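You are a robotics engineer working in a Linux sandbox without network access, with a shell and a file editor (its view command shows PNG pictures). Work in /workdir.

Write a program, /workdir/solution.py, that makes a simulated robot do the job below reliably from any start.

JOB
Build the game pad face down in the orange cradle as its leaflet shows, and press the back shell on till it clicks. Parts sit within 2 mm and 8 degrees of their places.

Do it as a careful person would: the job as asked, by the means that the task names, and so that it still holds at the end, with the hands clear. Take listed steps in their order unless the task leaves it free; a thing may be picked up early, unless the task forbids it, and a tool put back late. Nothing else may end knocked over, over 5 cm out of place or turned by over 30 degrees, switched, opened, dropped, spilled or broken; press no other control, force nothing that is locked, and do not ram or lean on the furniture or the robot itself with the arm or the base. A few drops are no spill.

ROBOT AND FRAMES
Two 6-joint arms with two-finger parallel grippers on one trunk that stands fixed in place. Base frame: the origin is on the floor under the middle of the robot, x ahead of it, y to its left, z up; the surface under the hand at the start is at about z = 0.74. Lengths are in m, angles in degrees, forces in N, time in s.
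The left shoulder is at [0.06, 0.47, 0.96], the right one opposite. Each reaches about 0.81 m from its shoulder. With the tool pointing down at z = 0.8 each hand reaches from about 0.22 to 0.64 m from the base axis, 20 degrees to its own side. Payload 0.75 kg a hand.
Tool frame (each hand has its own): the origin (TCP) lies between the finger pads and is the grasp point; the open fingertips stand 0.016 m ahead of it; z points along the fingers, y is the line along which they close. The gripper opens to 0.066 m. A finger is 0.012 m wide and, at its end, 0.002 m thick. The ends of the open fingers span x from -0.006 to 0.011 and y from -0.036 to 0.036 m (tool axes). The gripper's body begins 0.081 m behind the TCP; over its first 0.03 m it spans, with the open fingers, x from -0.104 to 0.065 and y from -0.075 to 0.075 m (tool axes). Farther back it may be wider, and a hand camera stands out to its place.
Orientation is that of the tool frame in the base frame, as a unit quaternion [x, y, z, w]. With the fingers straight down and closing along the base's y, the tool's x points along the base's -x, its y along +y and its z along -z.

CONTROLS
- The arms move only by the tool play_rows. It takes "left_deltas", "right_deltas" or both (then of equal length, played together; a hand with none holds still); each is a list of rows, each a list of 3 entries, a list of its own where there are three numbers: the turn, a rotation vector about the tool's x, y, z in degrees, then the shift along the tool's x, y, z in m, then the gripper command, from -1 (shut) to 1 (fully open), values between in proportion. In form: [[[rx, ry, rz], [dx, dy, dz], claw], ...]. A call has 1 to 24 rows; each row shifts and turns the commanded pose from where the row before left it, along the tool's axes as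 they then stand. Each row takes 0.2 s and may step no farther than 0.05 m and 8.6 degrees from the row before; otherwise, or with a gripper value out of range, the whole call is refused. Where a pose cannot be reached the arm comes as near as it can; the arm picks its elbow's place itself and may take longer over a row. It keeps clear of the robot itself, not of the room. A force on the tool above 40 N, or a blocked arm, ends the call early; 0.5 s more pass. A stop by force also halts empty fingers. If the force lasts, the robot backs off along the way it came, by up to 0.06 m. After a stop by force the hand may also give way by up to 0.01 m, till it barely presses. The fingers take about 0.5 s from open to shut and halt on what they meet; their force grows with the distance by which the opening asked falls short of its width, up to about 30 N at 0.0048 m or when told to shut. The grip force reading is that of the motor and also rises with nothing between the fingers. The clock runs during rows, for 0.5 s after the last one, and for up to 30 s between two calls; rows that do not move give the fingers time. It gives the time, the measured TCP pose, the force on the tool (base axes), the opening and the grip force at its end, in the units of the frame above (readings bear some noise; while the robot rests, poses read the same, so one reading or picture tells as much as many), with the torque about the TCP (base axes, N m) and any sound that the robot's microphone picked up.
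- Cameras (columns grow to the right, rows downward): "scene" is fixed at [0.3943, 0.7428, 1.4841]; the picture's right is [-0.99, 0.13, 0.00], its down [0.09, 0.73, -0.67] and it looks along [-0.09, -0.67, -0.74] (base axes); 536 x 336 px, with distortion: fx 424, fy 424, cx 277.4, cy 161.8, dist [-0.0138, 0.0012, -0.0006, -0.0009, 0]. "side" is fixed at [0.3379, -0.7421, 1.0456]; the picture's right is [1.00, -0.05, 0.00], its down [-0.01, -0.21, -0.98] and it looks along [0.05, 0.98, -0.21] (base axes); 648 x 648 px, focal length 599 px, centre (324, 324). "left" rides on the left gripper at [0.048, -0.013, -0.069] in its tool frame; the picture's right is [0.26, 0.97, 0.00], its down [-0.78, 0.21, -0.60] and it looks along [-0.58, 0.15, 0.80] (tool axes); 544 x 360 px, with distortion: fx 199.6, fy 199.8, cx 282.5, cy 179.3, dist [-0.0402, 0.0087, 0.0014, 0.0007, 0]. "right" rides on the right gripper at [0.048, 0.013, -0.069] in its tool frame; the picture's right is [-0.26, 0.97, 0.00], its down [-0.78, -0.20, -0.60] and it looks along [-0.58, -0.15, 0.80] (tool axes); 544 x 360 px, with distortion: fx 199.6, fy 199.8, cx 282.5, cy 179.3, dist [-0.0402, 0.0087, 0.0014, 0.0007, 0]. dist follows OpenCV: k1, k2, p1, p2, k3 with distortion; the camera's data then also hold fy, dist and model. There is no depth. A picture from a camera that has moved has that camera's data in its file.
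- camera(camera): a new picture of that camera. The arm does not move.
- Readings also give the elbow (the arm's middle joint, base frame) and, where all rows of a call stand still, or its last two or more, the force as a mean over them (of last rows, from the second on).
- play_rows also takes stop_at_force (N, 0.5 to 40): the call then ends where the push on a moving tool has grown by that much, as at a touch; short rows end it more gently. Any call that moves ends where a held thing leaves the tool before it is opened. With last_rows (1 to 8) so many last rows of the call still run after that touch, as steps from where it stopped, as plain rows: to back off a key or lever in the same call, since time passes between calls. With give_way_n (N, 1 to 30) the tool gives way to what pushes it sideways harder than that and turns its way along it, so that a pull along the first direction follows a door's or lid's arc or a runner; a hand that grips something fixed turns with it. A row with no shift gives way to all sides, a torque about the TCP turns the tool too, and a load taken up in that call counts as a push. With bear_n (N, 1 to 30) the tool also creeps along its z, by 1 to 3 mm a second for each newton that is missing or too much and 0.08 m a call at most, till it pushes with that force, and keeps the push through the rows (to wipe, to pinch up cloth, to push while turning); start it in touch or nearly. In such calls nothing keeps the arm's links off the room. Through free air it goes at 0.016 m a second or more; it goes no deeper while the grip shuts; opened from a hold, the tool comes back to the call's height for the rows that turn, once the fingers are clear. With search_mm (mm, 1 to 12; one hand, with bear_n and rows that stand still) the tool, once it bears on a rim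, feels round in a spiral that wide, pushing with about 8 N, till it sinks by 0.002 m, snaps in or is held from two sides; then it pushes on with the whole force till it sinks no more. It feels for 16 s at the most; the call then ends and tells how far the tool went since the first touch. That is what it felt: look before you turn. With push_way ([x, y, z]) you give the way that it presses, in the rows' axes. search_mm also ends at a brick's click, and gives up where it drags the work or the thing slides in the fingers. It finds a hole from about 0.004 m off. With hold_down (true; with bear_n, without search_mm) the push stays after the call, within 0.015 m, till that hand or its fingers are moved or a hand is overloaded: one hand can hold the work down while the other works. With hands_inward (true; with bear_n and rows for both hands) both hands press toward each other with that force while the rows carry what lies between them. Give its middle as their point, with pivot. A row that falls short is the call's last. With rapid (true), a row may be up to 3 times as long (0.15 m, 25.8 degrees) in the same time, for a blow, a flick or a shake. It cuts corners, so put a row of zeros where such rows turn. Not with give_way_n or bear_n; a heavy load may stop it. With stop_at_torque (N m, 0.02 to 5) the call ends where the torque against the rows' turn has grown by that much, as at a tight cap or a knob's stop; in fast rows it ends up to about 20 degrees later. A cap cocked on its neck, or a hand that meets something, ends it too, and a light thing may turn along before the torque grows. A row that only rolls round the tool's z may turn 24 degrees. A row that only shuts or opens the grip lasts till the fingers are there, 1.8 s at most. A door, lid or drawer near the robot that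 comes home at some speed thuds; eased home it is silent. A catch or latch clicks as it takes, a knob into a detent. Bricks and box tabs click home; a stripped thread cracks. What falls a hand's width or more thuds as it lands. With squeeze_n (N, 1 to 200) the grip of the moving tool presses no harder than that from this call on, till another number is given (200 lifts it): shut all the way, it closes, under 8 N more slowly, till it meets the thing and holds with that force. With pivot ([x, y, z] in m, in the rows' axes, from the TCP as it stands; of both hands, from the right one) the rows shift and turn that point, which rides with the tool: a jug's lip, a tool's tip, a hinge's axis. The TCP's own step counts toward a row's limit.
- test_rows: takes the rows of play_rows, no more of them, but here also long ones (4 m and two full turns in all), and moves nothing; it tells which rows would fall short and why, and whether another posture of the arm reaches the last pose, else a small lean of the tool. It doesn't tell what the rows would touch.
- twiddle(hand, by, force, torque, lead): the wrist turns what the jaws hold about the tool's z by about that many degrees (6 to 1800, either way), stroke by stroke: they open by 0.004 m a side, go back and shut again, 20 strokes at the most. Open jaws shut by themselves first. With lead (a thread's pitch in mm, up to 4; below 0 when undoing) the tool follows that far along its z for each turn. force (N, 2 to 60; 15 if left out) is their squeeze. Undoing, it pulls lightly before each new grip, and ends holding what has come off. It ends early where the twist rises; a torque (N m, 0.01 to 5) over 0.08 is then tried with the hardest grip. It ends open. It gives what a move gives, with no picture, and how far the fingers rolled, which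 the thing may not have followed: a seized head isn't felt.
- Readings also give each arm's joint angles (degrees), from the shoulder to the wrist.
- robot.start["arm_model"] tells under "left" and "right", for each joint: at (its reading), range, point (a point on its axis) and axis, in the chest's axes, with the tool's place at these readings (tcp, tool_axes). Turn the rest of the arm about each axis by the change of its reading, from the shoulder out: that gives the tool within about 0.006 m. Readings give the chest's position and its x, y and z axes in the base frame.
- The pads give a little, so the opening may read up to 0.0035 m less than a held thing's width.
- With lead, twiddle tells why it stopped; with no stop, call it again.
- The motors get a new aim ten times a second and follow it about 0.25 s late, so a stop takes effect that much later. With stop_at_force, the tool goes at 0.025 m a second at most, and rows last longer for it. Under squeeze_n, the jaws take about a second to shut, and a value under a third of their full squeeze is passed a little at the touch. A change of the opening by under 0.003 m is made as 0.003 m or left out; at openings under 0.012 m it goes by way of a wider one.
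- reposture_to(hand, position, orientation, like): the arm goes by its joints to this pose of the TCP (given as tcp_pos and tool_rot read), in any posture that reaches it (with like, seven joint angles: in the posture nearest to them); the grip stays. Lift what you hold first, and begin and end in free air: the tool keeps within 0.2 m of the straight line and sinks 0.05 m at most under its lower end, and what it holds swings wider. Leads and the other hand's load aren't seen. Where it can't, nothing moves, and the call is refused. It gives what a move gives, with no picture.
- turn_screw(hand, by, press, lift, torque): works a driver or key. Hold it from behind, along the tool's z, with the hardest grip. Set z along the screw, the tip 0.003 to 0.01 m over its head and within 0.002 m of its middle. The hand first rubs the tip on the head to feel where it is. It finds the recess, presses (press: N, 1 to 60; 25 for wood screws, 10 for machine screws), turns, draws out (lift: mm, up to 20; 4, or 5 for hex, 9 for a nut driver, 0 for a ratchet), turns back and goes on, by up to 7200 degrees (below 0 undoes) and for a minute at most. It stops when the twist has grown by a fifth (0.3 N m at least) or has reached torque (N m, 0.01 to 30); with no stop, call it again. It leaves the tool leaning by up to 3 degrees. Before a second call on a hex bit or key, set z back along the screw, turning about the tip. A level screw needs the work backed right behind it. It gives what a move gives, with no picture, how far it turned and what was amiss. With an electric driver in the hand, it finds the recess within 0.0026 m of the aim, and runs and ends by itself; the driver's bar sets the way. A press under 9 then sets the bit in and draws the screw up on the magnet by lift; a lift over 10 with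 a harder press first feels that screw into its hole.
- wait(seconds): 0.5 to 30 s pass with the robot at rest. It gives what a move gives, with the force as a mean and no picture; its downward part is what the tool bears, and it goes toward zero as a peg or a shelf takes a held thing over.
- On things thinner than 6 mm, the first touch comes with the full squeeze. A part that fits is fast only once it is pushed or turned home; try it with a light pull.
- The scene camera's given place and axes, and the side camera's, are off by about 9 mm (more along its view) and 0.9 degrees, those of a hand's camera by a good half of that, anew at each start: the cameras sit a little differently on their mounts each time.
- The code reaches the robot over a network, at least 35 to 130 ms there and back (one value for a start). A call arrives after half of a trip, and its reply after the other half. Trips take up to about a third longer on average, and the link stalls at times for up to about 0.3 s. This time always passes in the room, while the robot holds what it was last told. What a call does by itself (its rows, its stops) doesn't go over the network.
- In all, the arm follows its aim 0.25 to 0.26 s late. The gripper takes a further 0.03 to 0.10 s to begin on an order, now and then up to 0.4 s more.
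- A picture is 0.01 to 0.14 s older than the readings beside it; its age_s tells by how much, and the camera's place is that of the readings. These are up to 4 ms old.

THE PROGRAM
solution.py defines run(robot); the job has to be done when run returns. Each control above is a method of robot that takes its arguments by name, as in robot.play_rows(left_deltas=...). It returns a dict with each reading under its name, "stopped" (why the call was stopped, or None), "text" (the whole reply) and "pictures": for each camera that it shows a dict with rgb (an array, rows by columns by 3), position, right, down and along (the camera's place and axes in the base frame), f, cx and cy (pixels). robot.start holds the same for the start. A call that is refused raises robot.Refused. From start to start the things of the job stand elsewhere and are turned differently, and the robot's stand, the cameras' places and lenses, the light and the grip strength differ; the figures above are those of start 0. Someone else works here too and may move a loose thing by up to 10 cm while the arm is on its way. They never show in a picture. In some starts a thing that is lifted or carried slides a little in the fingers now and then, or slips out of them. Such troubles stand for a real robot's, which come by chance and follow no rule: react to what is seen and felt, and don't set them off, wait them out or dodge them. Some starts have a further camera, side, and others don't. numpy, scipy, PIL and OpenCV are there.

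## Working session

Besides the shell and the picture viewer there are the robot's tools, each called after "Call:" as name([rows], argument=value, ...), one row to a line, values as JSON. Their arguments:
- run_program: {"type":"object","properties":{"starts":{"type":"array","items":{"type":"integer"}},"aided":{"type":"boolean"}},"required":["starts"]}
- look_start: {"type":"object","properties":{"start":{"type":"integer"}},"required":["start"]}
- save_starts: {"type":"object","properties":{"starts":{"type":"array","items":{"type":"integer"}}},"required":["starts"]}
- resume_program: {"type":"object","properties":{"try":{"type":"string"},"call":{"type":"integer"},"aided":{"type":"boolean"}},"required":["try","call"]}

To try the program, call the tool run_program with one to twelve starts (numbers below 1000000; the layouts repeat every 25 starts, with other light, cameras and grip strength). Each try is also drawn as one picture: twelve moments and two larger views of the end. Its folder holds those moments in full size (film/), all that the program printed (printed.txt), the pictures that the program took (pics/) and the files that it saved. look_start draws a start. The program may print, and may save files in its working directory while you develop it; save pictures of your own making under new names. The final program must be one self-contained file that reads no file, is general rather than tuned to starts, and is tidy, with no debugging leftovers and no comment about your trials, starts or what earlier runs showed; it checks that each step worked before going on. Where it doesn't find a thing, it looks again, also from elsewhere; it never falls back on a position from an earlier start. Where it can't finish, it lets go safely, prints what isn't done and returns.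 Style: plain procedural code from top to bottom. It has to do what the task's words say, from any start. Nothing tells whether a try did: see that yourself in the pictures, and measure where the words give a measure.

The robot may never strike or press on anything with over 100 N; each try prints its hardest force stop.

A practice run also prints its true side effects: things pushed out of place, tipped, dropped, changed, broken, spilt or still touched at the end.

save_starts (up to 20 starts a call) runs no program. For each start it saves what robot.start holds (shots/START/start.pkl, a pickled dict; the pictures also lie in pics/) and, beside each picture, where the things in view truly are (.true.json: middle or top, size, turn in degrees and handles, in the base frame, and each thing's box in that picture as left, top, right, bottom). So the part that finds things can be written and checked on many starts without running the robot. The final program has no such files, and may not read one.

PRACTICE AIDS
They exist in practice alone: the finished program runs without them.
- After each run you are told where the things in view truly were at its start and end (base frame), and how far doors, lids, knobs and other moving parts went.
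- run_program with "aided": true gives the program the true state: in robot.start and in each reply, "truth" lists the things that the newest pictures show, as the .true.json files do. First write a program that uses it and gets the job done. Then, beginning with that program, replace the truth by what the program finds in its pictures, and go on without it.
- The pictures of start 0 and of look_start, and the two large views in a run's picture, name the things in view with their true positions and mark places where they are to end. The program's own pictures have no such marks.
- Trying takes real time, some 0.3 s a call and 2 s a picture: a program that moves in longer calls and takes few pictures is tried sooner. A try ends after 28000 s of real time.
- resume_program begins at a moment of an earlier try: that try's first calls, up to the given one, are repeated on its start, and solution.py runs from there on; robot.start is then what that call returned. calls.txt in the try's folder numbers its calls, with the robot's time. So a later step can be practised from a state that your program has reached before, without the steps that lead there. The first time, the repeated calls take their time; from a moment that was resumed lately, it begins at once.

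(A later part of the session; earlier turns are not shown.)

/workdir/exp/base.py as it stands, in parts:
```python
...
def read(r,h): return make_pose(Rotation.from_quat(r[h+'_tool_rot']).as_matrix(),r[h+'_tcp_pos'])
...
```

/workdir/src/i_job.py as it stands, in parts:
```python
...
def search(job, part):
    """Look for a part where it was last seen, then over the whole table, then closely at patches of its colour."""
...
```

```bash
cd /workdir; python tools/sum.py 035 | cut -c1-420; grep "menu contact" runs/035_start442/notes.txt | tr -s ' ' | cut -c1-170; echo; grep -h "RESULT menu contact" runs/*/notes.txt | grep -o "y[-0-9]* t" | sort | uniq -c
```

```text
035_start435 otwp seckey@65:cgr dir@89:cgr ora@114:<moved117>cDcsgrrr whi@191:cDcg menpad@263:<moved265>cDcsgrrrrr cir@380:cDcg bac@423:cg<no443>p(snap)p | [454] real 745.13 cpu 65.18
035_start436 otwp seckey@66:cDcg ora@135:cgrrrr whi@189:csg menpad@246:cgrrrrrgrrrrr dirpad@288:cDcg bac@387:cgp(snap)p | [417] real 690.52 cpu 51.94
035_start437 otwp firkey@42:cgrrrr seckey@74:cgrrr ora@126:cDcg whi@194:cgr pur@219:<moved222>cg menpad@250:csDcg bac@389:cg<no411>p(snap)p | [421] real 664.34 cpu 51.44
035_start438 otwp ora@121:cDcgrrrr whi@201:cgrrrrr pur@231:cgrrrr menpad@268:cgrrr dirpad@300:cgr bac@407:cgp(snap)p | [438] real 728.31 cpu 49.82
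035_start439 otwp firkey@42:cDcg seckey@89:cgrr dir@119:cDcg ora@167:cgrrrr menpad@272:cgr dirpad@301:cDcg cir@381:cgr bac@427:cgpp(snap)p | [458] real 744.32 cpu 57.43
035_start440 otwp fro@16:cgr dir@91:cDcg ora@136:cDcgrrrr menpad@268:cgrrrr dirpad@302:cDcg bac@406:cgrrrrrg<no438>pp(snap)p | [450] real 770.19 cpu 52.09
035_start441 otwp fro@16:cDcg dir@111:cgr tea@159:cgr menpad@235:cgrrr<no267>cDcg dirpad@318:<moved320>cDcg bac@418:cg<no439>pp(snap)p | [451] real 748.97 cpu 63.65
035_start442 otwp fro@16:c<force30><LOST30> firkey@38:cgr seckey@65:cDcg ora@136:cgrrrrrgrrrrrg pur@242:cgr menpad@270:c<force284><LOST284><no292><moved298>csssg dirpad@331:cDcgrr cir@408:cgr bac@431:cgr<no455>pp(snap)p | [467] real 802.48 cpu 66.62
035_start443 otwp firkey@40:cgr seckey@67:cgrrrrrg dir@109:cgrrrr whi@189:cgrrrr menpad@251:cDcg dirpad@296:c<force310><LOST310>cDcgr bac@418:cgp(snap)p | [448] real 751.68 cpu 53.37
035_start444 otwp firkey@46:cgrrr seckey@76:csgrrrrrsgrrrrrgrrrrrgrrrrrD<moved147>cDcDcg dir@209:cDcgrrr ora@261:cgrrrrrgr whi@327:<moved329>cg pur@353:cgrrr menpad@383:cgrrr dirpad@413:cDcg butpad@463:cgr cir@492:cgr bac@520:csgpp(snap)p | [551] real 931.93 cpu 69.91
035_start445 otwp seckey@71:cDcg dir@117:cDcgrrrrrgrrrrrgrrrrrgrrrrr ora@205:cDcgr pur@308:cgrrr menpad@338:csgr<no364><no366><no370><no372>cg<no400>cssgrr dirpad@445:<moved447>cDcg butpad@496:cgrr bac@551:cgp(snap)p | [583] real 1022.52 cpu 74.48
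035_start449 otwp firkey@41:cDcg seckey@85:cDcgr dir@134:cDcgr tea@203:cg<no232> pur@260:cDcgr<no316>cDcgr menpad@369:cgrrrr dirpad@398:cgrrr bac@481:cg<no504>pp(snap)p | [516] real 846.64 cpu 65.34
[5] recognise menu contact pad s0.99 q0.76 n114 t0.00 d0.34 [-13.85 -1.76 -0.8 0.23 -0.99 1.35]
[5] recognise menu contact pad s0.99 q0.77 n115 t0.00 d0.34 [-1.23 -3. -1. -0.03 -0.06 2.32]
[5] recognise menu contact pad s1.00 q0.77 n114 t0.00 d0.34 [-1.15 10.92 -1.02 1.02 -0.15 3.01]
[5] recognise menu contact pad s0.56 q0.40 n63 t0.00 d0.34 [-1.22 -1.23 0.51 -0.2 0.18 0.92]
[5] recognise menu contact pad s0.99 q0.77 n115 t0.00 d0.34 [-1.23 -3. -1. -0.03 -0.06 2.32]
[7] track menu contact pad s0.96 q0.73 n136 t0.00 d0.34 [ 0.38 2.95 -0.05 -0.1 0.77 -3.26]
[9] track menu contact pad none
[12] track menu contact pad none
[14] track menu contact pad s0.98 q0.81 n148 t0.00 d0.48 [ 2.56 1.92 0.58 0.21 0.27 -2.99]
[16] track menu contact pad none
[270] ===== menu contact pad t 364.70
[270] plan menu contact pad right w36.0 g8 c0.0 lean 10 tilt 1 cost 0.88 spot None q [ 53. 38. 96. -13. 44. 77.]
[272] recognise menu contact pad s0.98 q0.70 n341 t0.00 d0.14 [ 0.22 0.15 0.39 0.33 3.9 -5.03]
[272] recognise menu contact pad s0.98 q0.70 n340 t0.00 d0.14 [ 0.24 0.16 -6.59 0.81 3.84 -5.04]
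[272] recognise menu contact pad s0.98 q0.70 n340 t0.00 d0.14 [ 0.19 0.13 7.37 -0.15 3.91 -5.03]
[272] recognise menu contact pad s0.59 q0.49 n194 t0.00 d0.14 [-0.42 0.07 -0.14 0. 0.14 0.1 ]
[272] recognise menu contact pad s0.98 q0.70 n340 t0.00 d0.14 [ 0.19 0.13 7.37 -0.15 3.91 -5.03]
[272] plan menu contact pad right w36.0 g8 c0.0 lean 10 tilt 0 cost 0.28 spot None q [ 53. 36. 98. -14. 43. 79.]
[275] track menu contact pad s0.96 q0.59 n349 t0.01 d0.14 [-0.76 0.05 0.22 0.08 1.89 -1.36]
[275] plan menu contact pad right w36.0 g8 c0.0 lean 10 tilt 0 cost 0.33 spot None q [ 53. 37. 98. -13. 42. 78.]
[277] track menu contact pad s0.73 q0.37 n335 t0.01 d0.11 [ 0.03 0.44 0.4 0.26 -0.46 0.28]
[283] track menu contact pad s0.68 q0.19 n308 t0.01 d0.10 [-1.6 -0.26 -0.32 -0.1 0.65 0.09]
[284] LOST menu contact pad TRUE [420, -95, 746] y-93 t154
[290] track menu contact pad s0.43 q0.23 n91 t0.12 d0.14 [-1.94 0.44 -0.11 -0.16 1.17 -1.42]
[290] track menu contact pad s0.47 q0.20 n26 t0.12 d0.15 [ 9.02 4.35 2.78 -0.91 -2.95 -10.24]
[290] track menu contact pad s0.35 q0.21 n75 t0.13 d0.14 [-16.93 -0.46 -0.32 -0.66 0.92 4.52]
[292] track menu contact pad s0.24 q0.16 n77 t0.08 d0.14 [ 6.42 -1.44 -0.72 2.46 3.21 4.1 ]
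[292] track menu contact pad s0.25 q0.16 n81 t0.08 d0.14 [ 6.05 -1.72 -0.69 2.71 3.11 1.94]
[292] track menu contact pad s0.32 q0.21 n104 t0.13 d0.13 [-4.4 2.79 2.43 2.97 2.95 8.43]
[292] RESULT menu contact pad unseen TRUE [420, -95, 746] y-93 t154
[296] recognise menu contact pad s0.60 q0.52 n152 t0.00 d0.17 [ 8.07 0.11 -0.74 -0.18 0.54 1.35]
[296] recognise menu contact pad s0.61 q0.53 n162 t0.00 d0.17 [-8.55 0.2 -0.7 0.11 -0.5 1.55]
[296] recognise menu contact pad s0.64 q0.55 n160 t0.00 d0.17 [-23.88 0.02 -0.67 0.59 -0.75 1.55]
[296] recognise menu contact pad s0.60 q0.51 n149 t0.00 d0.17 [23.27 0.3 -0.67 0. 1.23 1.35]
[296] recognise menu contact pad s0.56 q0.39 n132 t0.00 d0.17 [ -7.22 -17.13 7.01 1.09 -0.92 -1.39]
[296] recognise menu contact pad s0.89 q0.65 n108 t0.00 d0.18 [-11.3 -4.79 1.18 2.3 -4.6 -5.31]
[296] recognise menu contact pad s0.55 q0.38 n137 t0.00 d0.17 [ -8.76 -18.4 1.13 -0. -0.48 -0.59]
[296] recognise menu contact pad s0.48 q0.34 n133 t0.00 d0.17 [ 5.01 20.45 8.11 -0.28 0.52 1.39]
[296] recognise menu contact pad s0.53 q0.44 n96 t0.00 d0.18 [-2.2 5.74 2.18 -0.82 0.6 -2.3 ]
[296] recognise menu contact pad s0.89 q0.65 n108 t0.00 d0.18 [-11.3 -4.79 1.18 2.3 -4.6 -5.31]
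[296] plan menu contact pad right w36.0 g8 c0.0 lean 10 tilt 8 cost 0.67 spot None q [ 41. 53. 66. 16. 70. -145.]
[298] recognise menu contact pad s0.98 q0.77 n57 t0.00 d0.18 [-2.91 1.7 0.57 -0.72 -2.63 1.12]
[298] recognise menu contact pad s0.98 q0.77 n54 t0.00 d0.18 [-3.82 -0.85 6.04 0.51 -1.37 1.43]
[298] recognise menu contact pad s0.98 q0.78 n55 t0.00 d0.18 [-3.58 3.83 -6.3 -1.98 -2.45 1.47]
[298] recognise menu contact pad s0.65 q0.46 n44 t0.00 d0.18 [ 8.71 -1.28 -2.79 -0.01 1.54 1.48]
[298] recognise menu contact pad s0.98 q0.74 n54 t0.00 d0.18 [-18.4 1.52 -0.54 -0.24 -0.08 1.88]
[298] recognise menu contact pad s0.73 q0.40 n47 t0.00 d0.17 [ 7.44 -0.81 3.46 0.06 4.35 2.91]
[298] recognise menu contact pad s0.98 q0.75 n54 t0.00 d0.18 [-18.23 0.31 6.37 0.69 0.08 1.61]
[298] recognise menu contact pad s0.66 q0.47 n48 t0.00 d0.18 [ 10.13 -3.31 -10.6 1.11 0.79 0.61]
[298] track menu contact pad s0.98 q0.69 n50 t0.00 d0.18 [-23.59 6.49 -1.51 0.01 -2.19 2.01]
[298] MOVED menu contact pad TRUE [420, -95, 746] y-93 t154
[300] recognise menu contact pad s0.66 q0.56 n131 t0.00 d0.20 [-8.81 -0.89 1.12 0.49 -0.54 1.28]
[300] recognise menu contact pad s0.68 q0.57 n133 t0.00 d0.20 [-24.3 -0.58 1.2 0.26 -1.49 1.65]
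[300] recognise menu contact pad s0.69 q0.50 n137 t0.00 d0.20 [8.06 0.93 1.19 0.23 1.13 0.97]
[300] recognise menu contact pad s0.66 q0.57 n132 t0.00 d0.20 [-8.97 1.55 -5.46 -0.42 -1.01 1.14]
[300] recognise menu contact pad s0.68 q0.50 n135 t0.00 d0.20 [ 8.17 -1.42 -5.38 0.34 1.09 0.99]
[300] recognise menu contact pad s0.68 q0.58 n135 t0.00 d0.20 [-24.28 0.94 -5.67 0.06 -1.49 1.67]
[300] recognise menu contact pad s0.67 q0.57 n133 t0.00 d0.20 [-25.11 16.4 -2.14 0.59 -1.68 1.29]
[300] recognise menu contact pad s0.69 q0.50 n137 t0.00 d0.20 [ 23.98 -16.43 -2.28 0.21 2.15 1.46]
[300] recognise menu contact pad s0.66 q0.49 n133 t0.00 d0.20 [ 0.55 0.47 -0.02 -0.37 0.17 -0.78]
[300] recognise menu contact pad s0.68 q0.58 n135 t0.00 d0.20 [-24.28 0.94 -5.67 0.06 -1.49 1.67]
[300] plan menu contact pad right w36.0 g8 c0.0 lean 10 tilt 23 cost 0.44 spot None q [ 51. 44. 83. -14. 46. 62.]
[302] recognise menu contact pad s0.59 q0.46 n177 t0.00 d0.14 [-10.23 0.6 -0.83 -0.01 -0. 1.02]
[302] recognise menu contact pad s0.53 q0.44 n152 t0.00 d0.14 [10.12 -0.84 -0.87 0.07 0.12 0.83]
[302] recognise menu contact pad s0.59 q0.45 n178 t0.00 d0.14 [-10.35 -1.75 5.65 0.62 -0.16 0.85]
[302] recognise menu contact pad s0.51 q0.35 n128 t0.00 d0.15 [ 14.32 -10.64 -11.15 1.76 7.66 -2.32]
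[302] recognise menu contact pad s0.52 q0.35 n149 t0.01 d0.14 [-30.16 3.6 -3.58 -1.3 -5.96 0.63]
[302] recognise menu contact pad s0.51 q0.42 n154 t0.00 d0.14 [9.94 1.68 5.63 0.07 0.12 0.85]
[302] recognise menu contact pad s0.58 q0.45 n174 t0.00 d0.14 [-10.35 3.3 -7.38 -0.02 -0.06 0.9 ]
[302] recognise menu contact pad s0.51 q0.37 n140 t0.01 d0.14 [-17.75 5.36 -3.47 -0.73 -3.97 -1.13]
[302] recognise menu contact pad s0.52 q0.42 n157 t0.00 d0.14 [-0.07 -0.42 -0.09 0.06 0.09 -0.26]
[302] recognise menu contact pad s0.59 q0.46 n177 t0.00 d0.14 [-10.23 0.6 -0.83 -0.01 -0. 1.02]
[302] plan menu contact pad right w36.0 g8 c0.0 lean 10 tilt 26 cost 0.39 spot None q [ 52. 43. 85. -19. 44. 68.]
[305] track menu contact pad s0.57 q0.43 n190 t0.00 d0.14 [-0.49 0.98 -0.19 -0.07 -0.12 0.09]
[305] plan menu contact pad right w36.0 g8 c0.0 lean 10 tilt 26 cost 0.32 spot None q [ 52. 44. 84. -20. 45. 68.]
[307] track menu contact pad s0.54 q0.30 n199 t0.01 d0.12 [-0.62 0.16 -0.01 0.12 0.43 0.68]
[312] track menu contact pad s0.35 q0.18 n124 t0.01 d0.10 [-0.92 -1.56 0.59 -0.16 -0.07 0.02]
[312] track menu contact pad s0.36 q0.19 n129 t0.01 d0.10 [-1.71 -1.69 0.5 -0.2 -0.11 -0.16]
[315] track menu contact pad s0.42 q0.28 n148 t0.01 d0.10 [-1.11 -1.68 0.1 -0.11 0.37 -0.19]
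[315] track menu contact pad s0.41 q0.28 n141 t0.01 d0.10 [-1.12 -1.59 0.08 -0.1 0.35 -0.2 ]
[317] track menu contact pad s0.42 q0.30 n145 t0.02 d0.10 [-2.15 -2.14 0.37 -0.12 0.18 0.29]
[317] track menu contact pad s0.44 q0.31 n150 t0.02 d0.10 [-2.3 -2.19 0.4 -0.14 0.16 0.22]
[326] track menu contact pad s0.63 q0.53 n193 t0.00 d0.14 [-7.68 -0.13 0.3 0.32 1.46 3.68]
[326] RESULT menu contact pad True [-5.8 -0.26 0.28 -0.32 0.02 1.3 ] TRUE [459, -64, 764] y90 t173
[329] track menu contact pad s0.61 q0.46 n133 t0.00 d0.15 [ 0.08 -0.35 -0.34 0.19 -0.8 2. ]
[344] track menu contact pad none
[346] track menu contact pad none
[363] track menu contact pad s0.63 q0.50 n93 t0.00 d0.21 [ 0.49 0.2 0.07 0.23 -0.8 0.13]
[365] track menu contact pad s0.53 q0.38 n188 t0.00 d0.13 [-1.17 0.63 0.05 0.02 -0.74 0.23]
[367] track menu contact pad s0.52 q0.35 n165 t0.01 d0.12 [-0.72 0.51 -0.25 0.06 -0.45 0.7 ]
[379] track menu contact pad s0.64 q0.48 n140 t0.00 d0.15 [ 0.16 0.36 0.04 0.13 -1.64 1.25]
[391] track menu contact pad none
[394] track menu contact pad s0.53 q0.45 n177 t0.00 d0.13 [-1.61 -0.25 -0.26 0.01 -1.52 1.02]
[396] track menu contact pad s0.54 q0.46 n217 t0.00 d0.11 [-1.43 0.41 -0.24 -0.3 -0.26 0.6 ]
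[408] track menu contact pad s0.66 q0.42 n151 t0.00 d0.15 [-0.56 0.07 -0.3 0.88 -1.77 1.85]
[417] track menu contact pad none
[419] track menu contact pad none
[422] track menu contact pad s0.81 q0.41 n127 t0.01 d0.11 [ 0.15 -0.12 -0.11 0.2 -1.43 0.2 ]
[441] track menu contact pad none
[443] track menu contact pad none
[446] track menu contact pad none

     10 y-89 t
     87 y-90 t
      8 y-91 t
      1 y-93 t
      1 y90 t
```

```bash
cd /workdir && cat src/d_vision.py; cat exp/devhooks.py; ls -la runs/03[45]*/log.pkl | awk '{print $5,$9}'
```

```text
# ---------------------------------------------------------------- drawing the model as a camera would see it

FINE = 2
FINGERS = -2
MAT = -1


def make_view(picture):
    """The picture without lens distortion, at FINE times its size."""
    rows, columns = picture["rgb"].shape[:2]
    lens = np.array([[picture["f"], 0, picture["cx"]], [0, picture.get("fy", picture["f"]), picture["cy"]], [0, 0, 1]])
    focal, centre = picture["f"] * FINE, np.array([picture["cx"], picture["cy"]]) * FINE
    ideal = np.array([[focal, 0, centre[0]], [0, focal, centre[1]], [0, 0, 1]])
    maps = cv2.initUndistortRectifyMap(lens, np.array(picture.get("dist", np.zeros(5)), float), None, ideal,
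                                       (columns * FINE, rows * FINE), cv2.CV_32FC1)
    image = cv2.remap(picture["rgb"].astype(np.float32), *maps, cv2.INTER_CUBIC, borderMode=cv2.BORDER_REPLICATE)
    return SimpleNamespace(image=image, focal=focal, centre=centre, size=np.array(image.shape[1::-1]))


def project(view, points):
    return points[..., :2] / np.maximum(points[..., 2:], 0.002) * view.focal + view.centre


def rays(view, pixels):
    return np.concatenate([(pixels - view.centre) / view.focal, np.ones(np.shape(pixels)[:-1] + (1,))], axis=-1)


def counted(first, counts):
    """Which run each entry belongs to, and its value, for runs first, first + 1, ... of these lengths."""
    run = np.repeat(np.arange(len(counts)), counts)
    return run, np.arange(len(run)) + np.repeat(first - np.cumsum(counts) + counts, counts)


def render(view, bodies, corner, size, zoom=1.0):
    """Rasterise (owner, mesh, pose in the camera) bodies: the face and 1 / depth at each pixel of a window."""
    width, height = int(size[0] * zoom), int(size[1] * zoom)
    lens = SimpleNamespace(focal=view.focal * zoom, centre=(view.centre - corner + 0.5) * zoom - 0.5)
    nearest = np.zeros(width * height, np.int64)
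    owners, paints, normals = [[MAT]], [[0]], [np.zeros((1, 3))]
    for owner, mesh, pose in bodies:
        normal = mesh.normal @ pose[:3, :3].T
        offset = np.sum(normal * apply(pose, mesh.middle), axis=1)
        facing = offset[mesh.face] < -1e-6
        a, b, face = apply(pose, mesh.start[facing]), apply(pose, mesh.end[facing]), mesh.face[facing]
        cut = (a[:, 2] < 0.002) != (b[:, 2] < 0.002)
        knee = a[cut] + (b[cut] - a[cut]) * (0.002 - a[cut, 2:]) / (b[cut, 2:] - a[cut, 2:])
        a, b = project(lens, np.vstack([a[~cut], a[cut], knee])), project(lens, np.vstack([b[~cut], knee, b[cut]]))
        face = np.r_[face[~cut], face[cut], face[cut]]
        ends = np.clip(np.ceil(np.sort(np.c_[a[:, 1], b[:, 1]])), 0, height).astype(int)
        edge, row = counted(ends[:, 0], ends[:, 1] - ends[:, 0])
        x = a[edge, 0] + (row - a[edge, 1]) * (b - a)[edge, 0] / (b - a)[edge, 1]
        order = np.lexsort((x, row, face[edge]))
        x = np.clip(np.ceil(x[order]), 0, width).astype(int).reshape(-1, 2)
        row, face = row[order[::2]], face[edge[order[::2]]]
        plane = normal[face] / offset[face, None] * 1e7
        near = np.sum(plane * rays(lens, np.c_[x[:, 0], row]), axis=1).astype(np.int64) << 16
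        slope = (plane[:, 0] / lens.focal).astype(np.int64) << 16
        span, step = counted(0, x[:, 1] - x[:, 0])
        np.maximum.at(nearest, (row * width + x[:, 0])[span] + step,
                      (near + face + sum(map(len, owners)))[span] + slope[span] * step)
        owners.append([owner] * len(normal))
        paints.append(mesh.paint)
        normals.append(normal * mesh.light)
    nearest = nearest.reshape(height, width)
    return SimpleNamespace(face=(nearest & 0xFFFF).astype(np.int32), near=(nearest >> 16).astype(np.float32) / 1e7,
                           owner=np.concatenate(owners), paint=np.concatenate(paints), normal=np.vstack(normals))


def shade(drawing, up):
    """Expected colour of each face under light from above."""
    level = np.where(drawing.owner == MAT, 1.0, drawing.normal @ up)
    return (np.array(list(PAINT.values()))[drawing.paint] * (0.6 + 0.4 * level[:, None])).astype(np.float32)


def sums_by(index, values, count):
    return np.stack([np.bincount(index, values[:, c], count) for c in range(values.shape[1])], axis=1)


def adapt_colours(drawing, colour, image, inner):
    """Face colours as the picture shows them at the inner pixels; thin faces follow others of their paint."""
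    face = drawing.face[inner]
    seen, area = sums_by(face, image[inner], len(colour)), np.bincount(face, minlength=len(colour))[:, None]
    expected = colour * area
    gain = (seen.sum() + 1) / (expected.sum() + 1)
    paint_gain = ((sums_by(drawing.paint, seen, len(PAINT)) + 500 * gain)
                  / (sums_by(drawing.paint, expected, len(PAINT)) + 500))
    return ((seen + 6 * colour * paint_gain[drawing.paint]) / (area + 6)).astype(np.float32)


def grow(mask, pixels):
    return cv2.dilate(mask.astype(np.uint8), np.ones((2 * pixels + 1,) * 2, np.uint8)) > 0


def slopes(image):
    return cv2.Sobel(image, cv2.CV_32F, 1, 0, scale=1 / 8), cv2.Sobel(image, cv2.CV_32F, 0, 1, scale=1 / 8)


def window_for(view, bodies, owner, margin):
    """Corner and size of the part of the picture round a body, or None if it is out of view."""
    points = np.vstack([apply(pose, mesh.start) for who, mesh, pose in bodies if who == owner])
    pixels = project(view, points)
    low = np.maximum(pixels.min(axis=0) - margin, 0).astype(int) // 4 * 4
    high = np.minimum(pixels.max(axis=0) + margin, view.size).astype(int) // 4 * 4
    return (low, high - low) if points[:, 2].max() > 0.02 and np.all(high - low >= 16) else None


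def cut_out(view, corner, size):
    return view.image[corner[1]:corner[1] + size[1], corner[0]:corner[0] + size[0]]


# ---------------------------------------------------------------- matching the drawing to the picture

CLOSE_SEARCH = ((10, True), (5, True))
WIDE_SEARCH = ((16, False), (8, True), (5, True))
PLAIN_EDGE = np.exp(-np.arange(-5, 6) ** 2 / 6).astype(np.float32)


def edge_field(image):
    """Colour gradients, saturated so that faint and strong edges count nearly alike."""
    field = np.dstack(slopes(cv2.GaussianBlur(image, (0, 0), 0.9)))
    return field / np.sqrt(np.sum(field ** 2, axis=2, keepdims=True) + 36)


def best_shift(view, bodies, owner, up, reach):
    """Slide the first body, level, over the picture by up to reach pixels: the best score and its pose there."""
    window, pose = window_for(view, bodies, owner, 8), bodies[0][2]
    if window is None:
        return 0.0, pose
    corner, size = window
    step = 4 if size.prod() > 60000 else 2
    reach = int(np.ceil(reach / step))
    drawing = render(view, bodies, corner, size, 2 / step)
    who = drawing.owner[drawing.face[::2, ::2]]
    drawn = edge_field(cv2.resize(shade(drawing, up)[drawing.face], None, fx=0.5, fy=0.5, interpolation=cv2.INTER_AREA))
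    drawn *= (grow(who == owner, 1) & ~(grow(who == FINGERS, 2) & (owner != FINGERS)))[..., None]
    around = size + 2 * reach * step
    seen = cv2.getRectSubPix(view.image, tuple(map(int, around)), tuple(map(float, corner + (size - 1) / 2)))
    seen = edge_field(cv2.resize(seen, tuple(map(int, around // step)), interpolation=cv2.INTER_AREA))
    score = sum(cv2.matchTemplate(seen[..., c:c + 3].copy(), drawn[..., c:c + 3].copy(), cv2.TM_CCORR) for c in (0, 3))
    pixels = (np.array(np.unravel_index(score.argmax(), score.shape))[::-1] - reach) * step
    edge = (who == owner) & (np.sum(drawn ** 2, axis=2) > 0.3)
    if not edge.any():
        return 0.0, pose
    middle = rays(view, corner + step * np.argwhere(edge).mean(axis=0)[::-1]) / drawing.near[::2, ::2][edge].mean()
    ray = rays(view, project(view, middle) + pixels)
    return float(score.max() / (np.sum(drawn ** 2) + 5)), shift(*ray * (up @ middle) / (up @ ray) - middle) @ pose


def profiles(image, pixels, normals, half):
    """Colour slopes across edges, averaged a little along them."""
    across = np.arange(-half - 1, half + 2)[None, :, None] * normals[:, None]
    total = 0
    for side in (-2, 0, 2):
        places = (pixels[:, None] + across + side * normals[:, None, ::-1] * (1, -1)).astype(np.float32)
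        total = total + cv2.remap(image, places, None, cv2.INTER_LINEAR, borderMode=cv2.BORDER_REPLICATE)
    return (total[:, 2:] - total[:, :-2]) / 6


def match_edges(view, bodies, owner, up, reach, adapt):
    """Points on the body's drawn edges, and how well the picture fits at each offset across them."""
    window = window_for(view, bodies, owner, 14)
    if window is None:
        return None
    corner, size = window
    drawing = render(view, bodies, corner, size)
    colour = shade(drawing, up)
    sharp = colour[drawing.face]
    jump = np.zeros(drawing.face.shape, bool)
    jump[:, 1:] |= cv2.transform(cv2.absdiff(sharp[:, 1:], sharp[:, :-1]), np.ones((1, 3))) > 18
    jump[1:] |= cv2.transform(cv2.absdiff(sharp[1:], sharp[:-1]), np.ones((1, 3))) > 18
    who = drawing.owner[drawing.face]
    vague = drawing.paint[drawing.face] == list(PAINT).index("vague")
    usable = jump & grow(who == owner, 1) & ~grow(vague | (who == FINGERS) & (owner != FINGERS), 6)
    row, column = np.nonzero(usable[8:-8, 8:-8])
    keep = np.unique(row // 3 * size[0] + column // 3, return_index=True)[1]
    keep = keep[np.linspace(0, len(keep) - 1, min(len(keep), 1200)).astype(int)]
    row, column = row[keep] + 8, column[keep] + 8
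    beside = np.array([(0, 0), (0, -1), (-1, 0)])
    side = beside[drawing.near[row[:, None] + beside[:, 0], column[:, None] + beside[:, 1]].argmax(axis=1)]
    row, column = row + side[:, 0], column + side[:, 1]
    own = who[row, column] == owner
    row, column = row[own], column[own]
    if len(row) < 12:
        return None
    inner = ~grow(jump, 2)
    adapted = adapt_colours(drawing, colour, cut_out(view, corner, size), inner)
    faces = drawing.face[inner & (who == owner)]
    tint = np.median(off_colour(adapted[faces], colour[faces])) if len(faces) else 0.0
    colour = adapted if adapt else colour
    if size.prod() < 50000:
        drawn = cv2.resize(colour[render(view, bodies, corner, size, 2).face], None, fx=0.5, fy=0.5,
                           interpolation=cv2.INTER_AREA)
    else:
        drawn = colour[drawing.face]
    dx, dy = slopes(cv2.GaussianBlur(sharp, (0, 0), 1.5))
    patch = np.mgrid[-2:3, -2:3].reshape(2, 1, -1)
    dx, dy = (d[row[:, None] + patch[0], column[:, None] + patch[1]] for d in (dx, dy))
    angle = 0.5 * np.arctan2(2 * np.sum(dx * dy, axis=(1, 2)), np.sum(dx * dx - dy * dy, axis=(1, 2)))
    normals, pixels = np.c_[np.cos(angle), np.sin(angle)], np.c_[column, row].astype(float)
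    taper = np.hanning(13)[1:-1].astype(np.float32)
    model = profiles(cv2.GaussianBlur(drawn, (0, 0), 1.4), pixels, normals, 5)
    seen = profiles(view.image, pixels + corner, normals, 5 + reach)
    seen = np.lib.stride_tricks.sliding_window_view(seen, len(taper), axis=1)
    shared = np.einsum("nsck,nkc->ns", seen, model * taper[:, None])
    seen_power = np.einsum("nsck,nsck,k->ns", seen, seen, taper)
    model_power = np.einsum("nkc,nkc,k->n", model, model, taper)[:, None]
    fit = shared / np.sqrt((seen_power + 0.08 * model_power + 15) * (model_power + 15))
    if adapt:
        step = np.einsum("nsck,k->nsc", seen, PLAIN_EDGE * taper) / np.sqrt(PLAIN_EDGE ** 2 @ taper)
        single = np.sum(np.einsum("nkc,k->nc", model, PLAIN_EDGE * taper) ** 2, axis=1)[:, None] + 15
        single = single > 0.85 * model_power * (PLAIN_EDGE ** 2 @ taper)
        fit = np.maximum(fit, 0.75 * single * np.linalg.norm(step, axis=2) / np.sqrt(seen_power + 20))
    points = rays(view, pixels + corner) / drawing.near[row, column, None]
    return SimpleNamespace(points=points, pixels=pixels + corner, normals=normals, fit=fit, tint=float(tint))


def off_colour(seen, painted):
    """How far colours are from their paint, allowing for shade and for glare."""
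    seen, painted = ((colours + 8) / np.sum(colours + 8, axis=-1, keepdims=True) - 1 / 3 for colours in (seen, painted))
    strength = np.sum(seen * painted, axis=-1, keepdims=True) / (np.sum(painted ** 2, axis=-1, keepdims=True) + 1e-9)
    return np.linalg.norm(seen - np.clip(strength, 0.4, 1.4) * painted, axis=-1)


def edge_offsets(edges, expected, spread):
    """For each edge point the best fitting offset near the expected one, and how well it fits."""
    reach = edges.fit.shape[1] // 2
    before, fit, after = edges.fit[:, :-2], edges.fit[:, 1:-1], edges.fit[:, 2:]
    offsets = np.arange(1 - reach, reach) + 0.5 * (after - before) / np.maximum(2 * fit - before - after, 1e-6)
    merit = np.where((fit >= before) & (fit > after), fit, 0) / (1 + ((offsets - expected[:, None]) / spread) ** 2 / 4)
    best = np.arange(len(fit)), merit.argmax(axis=1)
    return np.where(merit[best] > 0, offsets[best], 0), np.where(merit[best] > 0, fit[best], 0)


def edge_motion(view, edges, pose, local):
    """How far edge points have moved across their edges at this pose, and how that changes with the pose."""
    points = apply(pose, local)
    moved = np.sum((project(view, points) - edges.pixels) * edges.normals, axis=1)
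    along = np.c_[edges.normals, -np.sum(edges.normals * points[:, :2], axis=1) / points[:, 2]]
    along = (along * view.focal / points[:, 2:]) @ pose[:3, :3]
    return moved, np.c_[np.cross(local, along), along]


def fit_pose(view, bodies, owner, up, pose, prior, doubt, passes):
    """Refine a body's pose in the camera from the picture's edges, given a prior pose and its covariance."""
    stiffness, drawn_at = np.linalg.inv(doubt), next(p for who, _, p in bodies if who == owner)
    for reach, adapt in passes:
        moved = [(who, mesh, pose @ inverse(drawn_at) @ p if who == owner else p) for who, mesh, p in bodies]
        edges = match_edges(view, moved, owner, up, reach, adapt)
        if edges is None:
            return None
        local = apply(inverse(pose), edges.points)
        noise = 0.6 ** 2 * (1 + len(local) / 100)
        for spread in np.geomspace(reach / 2, 0.7, 8):
            expected, jacobian = edge_motion(view, edges, pose, local)
            offsets, fit = edge_offsets(edges, expected, spread)
            error = offsets - expected
            weight = np.clip(fit * 2 - 0.8, 0, 1) ** 2 / (1 + (error / spread / 1.5) ** 2) ** 2
            information = jacobian.T @ (jacobian * weight[:, None]) / noise
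            pull = jacobian.T @ (weight * error) / noise
            step = np.linalg.solve(information + stiffness, pull - stiffness @ to_twist(inverse(prior) @ pose))
            pose = pose @ from_twist(step)
    good = (fit > 0.55) & (np.abs(error) < 1.5)
    telling = (jacobian[:, 2:5] / (np.abs(local[:, :2]).max(), 1, 1) * edges.points[:, 2:] / view.focal) ** 2
    return SimpleNamespace(pose=pose, information=information, pull=pull - information @ step, share=good.mean(),
                           count=int(good.sum()), tint=edges.tint, quality=float(weight.mean()),
                           support=(good @ telling + 1) / (telling.sum(axis=0) + 1))



import pickle as _pickle, time as _time, os as _os, traceback as _tb
np.set_printoptions(precision=2, suppress=True, linewidth=200)
DEV = SimpleNamespace(calls=[], notes=[], leads=[], fits=[], replay=False, hook=None, job=None)
_U = np.array([57.296] * 3 + [1e3] * 3)
def note(*a):
    s = f"[{len(DEV.calls)}] " + " ".join(f"{x:.2f}" if isinstance(x, (float, np.floating)) else str(x) for x in a)
    DEV.notes.append(s)
def note_fit(what, job, view, part, fit, pose):
    if DEV.hook: DEV.hook(what, job, view, part, fit, pose)
    if fit is None: return note("  " + what, part.name, "none")
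    note("  " + what, part.name, f"s{fit.share:.2f} q{fit.quality:.2f} n{fit.count} t{fit.tint:.2f} d{norm(fit.pose[:3, 3]):.2f}", to_twist(inverse(pose) @ fit.pose) * _U)
    DEV.fits.append(dict(call=len(DEV.calls), what=what, name=part.name, hand=view.arm.hand, q=view.arm.q, eye=view.arm.eye, held=getattr(load_of(job, view.arm), 'name', None), fit=vars(fit), prior=pose, opening=view.arm.opening, gains=view.arm.gains, world=world_in(view), others={p.name: where(p) for p in job.parts if p.pose is not None}))
def note_lead(arm, step, miss):
    DEV.leads.append((arm.hand, arm.q, joints_for(arm.hand, arm.command), step, miss, len(DEV.calls)))
RESUME = None
def _truth(part):
    n = {'circuit board': 'pad circuit board'}.get(part.name, 'menu key' if 'menu key' in part.name else 'pad button' if part.name.endswith('button') else part.name)
    T = [t for t in (DEV.calls[-1][2].get('truth') or []) if t['name'] == n] if DEV.calls and not isinstance(DEV.calls[-1][2], str) else []
    return min(T, key=lambda t: norm(t['centre'] - where(part)[:3, 3])) if T and part.pose is not None else None
def truth_of(part):
    t = _truth(part)
    return f"TRUE {[round(x * 1e3) for x in t['centre']]} y{t['yaw']:.0f} t{t['tilt']}" if t else ""
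def true_done(part):
    t = _truth(part)
    return bool(t) and t['foot_top_z'][0] < .7535 + (part.seat[2, 3] if part.kind != 'shell' else 0) and t['tilt'] < 8 and t['foot_top_z'][0] > .745
def checkpoint(job, part):
    note("=====", part.name, "t", job.reply["time_s"])
    if not DEV.replay:
        d = dict(vars(job)); d.pop("robot"); d["reply"] = dict(job.reply); d["bare"] = np.packbits(job.bare)
        _pickle.dump(d, open(f"ck_{job.parts.index(part) if 0 else [p.name for p in job.parts].index(part.name)}.pkl", "wb"))
def resumed(robot):
    if RESUME is None: return None
    d = _pickle.loads(RESUME); d["bare"] = np.unpackbits(d["bare"]).reshape(MAP_SIZE) > 0
    DEV.job = SimpleNamespace(robot=robot, **d)
    for p, n in zip(DEV.job.parts, make_parts()):
        for k, v in vars(n).items():
            if k in KINDS[n.kind] or k == "grips" or not hasattr(p, k) or k == "mesh" and p.kind != "shell": setattr(p, k, v)
        if not hasattr(p.mesh, "light"): p.mesh.light = 1.0
    if not hasattr(DEV.job, "riders"): DEV.job.riders = []
    return DEV.job
_begin, _look_round = begin, look_round
def begin(robot):
    DEV.job = resumed(robot) or _begin(robot)
    return DEV.job
def look_round(job):
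    return RESUME is not None or _look_round(job)
class _Rec:
    def __init__(s, robot): s.r = robot; s.start = robot.start; s.Refused = robot.Refused
    def __getattr__(s, name):
        def f(**kw):
            try: r = getattr(s.r, name)(**kw)
            except s.r.Refused as e:
                DEV.calls.append((name, kw, str(e))); note("REFUSED", name, e); raise
            c = dict(r)
            if c.get('pictures'): c['pictures'] = {k: {**p, 'rgb': cv2.imencode('.png', p['rgb'])[1]} for k, p in c['pictures'].items()}
            DEV.calls.append((name, kw, c))
            odd = [l for l in r.get('text', '').split('\n') if name != 'camera' and 'every row' not in l and not l.startswith(('time_s', 'left', 'right', 'chest', 'stops so far'))]
            if odd: note("TEXT", name, " | ".join(odd)[:300])
            return r
        return f
_run = run
def run(robot):
    t = _time.time(); c = _time.process_time()
    try: _run(_Rec(robot))
    except Exception:
        note(_tb.format_exc()); raise
    finally:
        if not DEV.replay:
            note("real", _time.time() - t, "cpu", _time.process_time() - c)
            open('notes.txt', 'w').write("\n".join(DEV.notes) + "\n")
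            _pickle.dump(dict(start=dict(robot.start), calls=DEV.calls, leads=DEV.leads, fits=DEV.fits, resume=RESUME), open('log.pkl', 'wb'))
33962058 runs/034_start424/log.pkl
31674387 runs/034_start425/log.pkl
33786519 runs/034_start426/log.pkl
36893640 runs/034_start427/log.pkl
32304288 runs/034_start428/log.pkl
34640915 runs/034_start432/log.pkl
33357148 runs/034_start433/log.pkl
38142418 runs/034_start434/log.pkl
40571096 runs/035_start435/log.pkl
39138099 runs/035_start436/log.pkl
35455548 runs/035_start437/log.pkl
32451456 runs/035_start438/log.pkl
41050449 runs/035_start439/log.pkl
36331437 runs/035_start440/log.pkl
39017627 runs/035_start441/log.pkl
40499669 runs/035_start442/log.pkl
35175690 runs/035_start443/log.pkl
38341835 runs/035_start444/log.pkl
49120305 runs/035_start445/log.pkl
44738490 runs/035_start449/log.pkl
```

```bash
cd /workdir && for r in 016 017 019 020 021 024 025 027 028 029 030 034 035; do echo -n "$r:$(ls -d runs/${r}_* | wc -l) "; grep -H "LOST" runs/${r}_*/notes.txt | sed 's/runs\/..._start//; s/.notes.txt:/ /; s/LOST//; s/TRUE//' | tr '\n' ';' | cut -c1-700; echo; done; python - <<'E'
import glob,re,numpy as np,collections
S=collections.defaultdict(list)
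for f in sorted(glob.glob('/workdir/runs/0[23][0-9]_*/notes.txt')):
    if f[14:17] in('020','021','022','023','026'): continue
    L=open(f).read().split('\n')
    for i,l in enumerate(L):
        m=re.search(r'RESULT (.*?) True',l)
        if m and 'key' not in m[1] and not m[1].endswith('button'):
            k=re.search(r's([\d.]+) q([\d.]+) n(\d+)',L[i-1]);S[m[1]].append((float(k[1]),int(k[3]),f[14:26]))
for k,v in S.items(): v.sort();print(k,len(v),v[:6],np.median([x[0] for x in v]))
E
ls exp; cat exp/drops.py
```

```text
016:4 
017:6 
019:8 
020:12 119 [295]  direction contact pad  [384, 47, 742] y-6 t0;

021:12 
024:12 
025:1 
027:12 320 [357]  menu contact pad  [508, -15, 765] y-90 t1;

028:12 301 [394]  back shell  [389, -85, 748] y91 t0;315 [316]  direction contact pad  [361, 91, 742] y-78 t0;

029:12 404 [25]  front shell  [442, 171, 752] y-97 t0;404 [441]  circuit board  [361, -153, 759] y-98 t7;408 [129]  first menu key  [448, 46, 763] y110 t90;

030:12 
034:12 423 [445]  circuit board  [364, -107, 754] y-90 t26;430 [448]  back shell  [426, -112, 748] y-88 t0;

035:12 442 [30]  front shell  [463, -65, 763] y-90 t0;442 [284]  menu contact pad  [420, -95, 746] y-93 t154;443 [310]  direction contact pad  [354, 134, 742] y-79 t0;

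front shell 105 [(0.71, 850, '035_start445'), (0.8, 943, '033_start405'), (0.85, 995, '034_start423'), (0.85, 1003, '024_start205'), (0.86, 1006, '027_start322'), (0.86, 1010, '027_start308')] 0.94
menu contact pad 69 [(0.63, 193, '035_start442'), (0.85, 414, '034_start424'), (0.85, 434, '027_start300'), (0.88, 254, '035_start439'), (0.9, 293, '024_start215'), (0.91, 348, '029_start409')] 0.97
direction contact pad 70 [(0.84, 720, '024_start210'), (0.86, 539, '035_start435'), (0.86, 610, '035_start438'), (0.86, 674, '028_start312'), (0.86, 711, '029_start405'), (0.87, 324, '029_start406')] 0.93
button contact pad 70 [(0.84, 314, '024_start210'), (0.84, 654, '035_start439'), (0.85, 330, '027_start303'), (0.85, 668, '024_start205'), (0.86, 349, '034_start429'), (0.87, 625, '035_start435')] 0.93
circuit board 70 [(0.72, 535, '024_start205'), (0.74, 444, '029_start400'), (0.8, 467, '027_start322'), (0.82, 466, '024_start207'), (0.82, 497, '027_start308'), (0.83, 669, '034_start433')] 0.88
back shell 70 [(0.68, 253, '027_start304'), (0.76, 366, '024_start205'), (0.77, 377, '035_start445'), (0.78, 276, '024_start207'), (0.78, 340, '034_start434'), (0.79, 335, '035_start443')] 0.915
base.py
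cases.pkl
cases2.pkl
devhooks.py
drops.py
drops2.py
drops3.py
e1.py
e2.py
e3.py
e4.py
e5.py
e6.py
e7.py
e8.py
final031.py
he5.pkl
heldset.py
heldtest.py
ins1.py
k1.py
k2.py
k3.py
k6left.pkl
k6right.pkl
old_kin.py
old_vision.py
p2.py
p3.py
par.json
pmodels.py
probe.py
refit.py
sh5.pkl
src016
src019
src020
src021
src023
src024
src026
src027
src028
src029
src031
src033
src035
st_poses.pkl
st_poses0.pkl
study.py
study1.py
t1.py
t10.py
t11.py
t12.py
t13.py
t14.py
t15.py
t16.py
t2.py
t3.py
t4.py
t5.py
t6.py
t7.py
t8.py
t9.py
_play, _travel = play, travel
_D = SimpleNamespace(dropped=set(), inside=False, rng=None)
def travel(job, arm, goal):
    _D.inside = True
    try: return _travel(job, arm, goal)
    finally: _D.inside = False
def play(job, arm, poses, **options):
    load = load_of(job, arm)
    if _D.rng is None: _D.rng = np.random.default_rng(int(job.robot.start["pictures"]["left"]["rgb"].sum()))
    if _D.inside and load and len(poses) > 5 and load.name not in _D.dropped:
        _D.dropped.add(load.name)
        if _D.rng.random() < 0.55:
            k = int(_D.rng.integers(2, len(poses) - 2))
            rows = []
            for i, pose in enumerate(poses[:k + 2]):
                rows.append(row_between(arm.command, pose, arm.claw if i < k else claw_for(arm.opening + 0.008)))
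                n = np.linalg.norm(rows[-1][0]); rows[-1][0] = (np.array(rows[-1][0]) * min(1, 8.5 / (n + 1e-9))).tolist()
                arm.command = arm.command @ from_twist(np.r_[np.radians(rows[-1][0]), rows[-1][1]])
            for first in range(0, len(rows), 24):
                take_readings(job, job.robot.play_rows(**{arm.hand + "_deltas": rows[first:first + 24]}))
            note("FORCED DROP", load.name, where(load)[:3, 3] * 1e3)
            arm.in_step = False
            _play(job, arm, [arm.command])
            raise Dropped
    return _play(job, arm, poses, **options)
def assemble(job):
    while still_to_do(job):
        part = still_to_do(job)[0]
        if not part.tries: checkpoint(job, part)
        part.tries += 1
        if part.tries > 8 or not search(job, part):
            note("GAVE UP", part.name); print("gave up", part.name)
            if part is job.shell: return
            part.done = True
            continue
        advance(job, part)
```

```bash
cd /workdir && cat tools/build.py; cat exp/drops3.py | head -30; cat tools/dropsum.py; export OMP_NUM_THREADS=1 OPENBLAS_NUM_THREADS=1; python tools/see.py 035_start442 v/a.png 3 480 296 298 300 302:menu_contact:rm40 326:menu_contact:rm40 272:menu_contact:rm40
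```

```text
import glob,sys,re
def build(final=False,extra=()):
    s="\n\n".join(open(f).read().strip('\n')+"\n" for f in sorted(glob.glob('/workdir/src/*.py'))+list(extra))
    if final: return "".join(l for l in s.splitlines(True) if not l.rstrip().endswith('#dev'))
    return s+open('/workdir/exp/devhooks.py').read()
if __name__=='__main__':
    s=build('final' in sys.argv,[a for a in sys.argv[1:] if a.endswith('.py')])
    for a in sys.argv[1:]:
        if a.endswith('.pkl'):
            import zlib,base64,pickle,os
            b=open(a,'rb').read();s+=f"import zlib,base64\nRESUME=zlib.decompress(base64.b64decode({base64.b64encode(zlib.compress(b))}))\n"
            t=pickle.loads(b)['reply']['time_s'];L=[l.split() for l in open(os.path.dirname(a)+'/calls.txt') if l[0].isdigit()]
            i=min(range(len(L)),key=lambda i:abs(float(L[i][1])-t)+10*(L[i][3]=='camera'))
            while i+1<len(L) and L[i+1][3]=='camera': i+=1
            print('resume at call',L[i])
    compile(s,'solution.py','exec')
    open('/workdir/solution.py','w').write(s);print(s.count('\n'),'lines')
_feed_in = feed_in
_D = SimpleNamespace(dropped=[], rng=None, first=0)
class _Skip(Exception): pass
def feed_in(job, arm, part, seat):
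    if _D.rng is None:
        _D.rng = np.random.default_rng(int(job.robot.start["pictures"]["left"]["rgb"].sum())); _D.first = _D.rng.choice([2, 3, 3, 3, 4, 6])
    k = [p.name for p in job.parts].index(part.name)
    if part.kind == "key" and k >= _D.first:
        for n in range(1000):
            x = seat[0, 3] + _D.rng.uniform(-1, 1) * (.02 + n * .0005)
            if abs(x) < .07 and all(abs(x - o) > .032 - n * 2e-5 for o in _D.dropped): break
        _D.dropped.append(x)
        target = shift(x, _D.rng.uniform(-.018, .018), seat[2, 3]) @ rot("z", yaw_of(seat))
        nudge(job, arm, tool_for(part, where(job.shell) @ seat, part.gate + 28))
        nudge(job, arm, tool_for(part, where(job.shell) @ target @ rot("z", _D.rng.uniform(-30, 30)) @ rot("x", _D.rng.uniform(-12, 12)), part.gate + 28))
        take_readings(job, job.robot.play_rows(**{arm.hand + "_deltas": [[[0, 0, 0], [0, 0, 0], claw_for(arm.opening + 0.008)]]}))
        note("FORCED DROP", part.name, where(part)[:3, 3] * 1e3)
        spot = spot_under(part); suppose(job, part, None, 0); arm.claw = 1.0
        waist = joints_for(arm.hand, spot @ DOWN)[0]; S = []
        for turn, slant in ((90, 28), (0, 28), (-90, 28), (-45, 42), (45, 42)):
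            like = shift(*spot[:2, 3], 0.88) @ rot("z", waist) @ rot("y", -12) @ rot("z", turn) @ DOWN
            travel(job, arm, side_view(job, arm, spot[:3, 3] + 0.022 * UP, like, 0.13, slant))
            view = look(job, arm); ok = track(job, view, job.shell)
            S.append(dict(call=len(DEV.calls), ok=ok, world=world_in(view), eye=arm.eye, opening=arm.opening, gains=arm.gains, others={p.name: where(p) for p in job.parts if p.pose is not None}))
        _pickle.dump(dict(k=k, spot=spot, shots=S, shell=job.shell.mesh), open(f"study_{k}.pkl", "wb"))
        raise _Skip
    return _feed_in(job, arm, part, seat)
def assemble(job):
    for k, part in enumerate(job.parts[1:9], 1):
        if len(_D.dropped) >= 4 or k == 3 and _D.dropped: continue
import re,glob,sys
for f in sorted(glob.glob(f'/workdir/runs/{sys.argv[1]}_*/notes.txt')):
    L=open(f).read().split('\n');cur=None;out=[]
    for l in L:
        m=re.match(r'\[(\d+)\] (.*)',l)
        if not m: continue
        c,t=m[1],m[2]
        if t.startswith('====='): cur=None
        if t.startswith('FORCED'):
            cur=[f"{c} {t[12:].split('[')[0]}"];out.append(cur)
        elif cur is not None:
            if t.startswith('LOST'): cur.append(t[t.find('TRUE'):] if 'TRUE' in t else '')
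            elif t.startswith('plan'):
                s='p'+re.search(r' (w\S+ g\d)',t)[1].replace(' ','')+'t'+re.search(r'tilt (\d+)',t)[1]+'/'+str(int(float(re.search(r'cost ([\d.]+)',t)[1])))
                if not cur[-1].startswith('p'): cur.append(s)
                else: cur[-1]=s
            elif t.startswith('LOCATE'): cur.append('L'+c)
            elif t.startswith('MOVED'): cur.append('M')
            elif t.startswith('FAILED'): cur.append('F'+c)
            elif t.startswith('closed'): cur.append('c')
            elif t.startswith('put down'): cur.append('D')
            elif t.startswith('at gate'): cur.append('g')
            elif t.startswith('RESULT'): cur.append(('shell' if 'front shell' in t else '')+('OK' if 'True' in t else 'no'))
            elif t.startswith(('GAVE','WEDGED','STILL','STOP')): cur.append(t[:7]+c)
    for o in out: print(f.split('/')[3][4:],' '.join(o)[:300])
```

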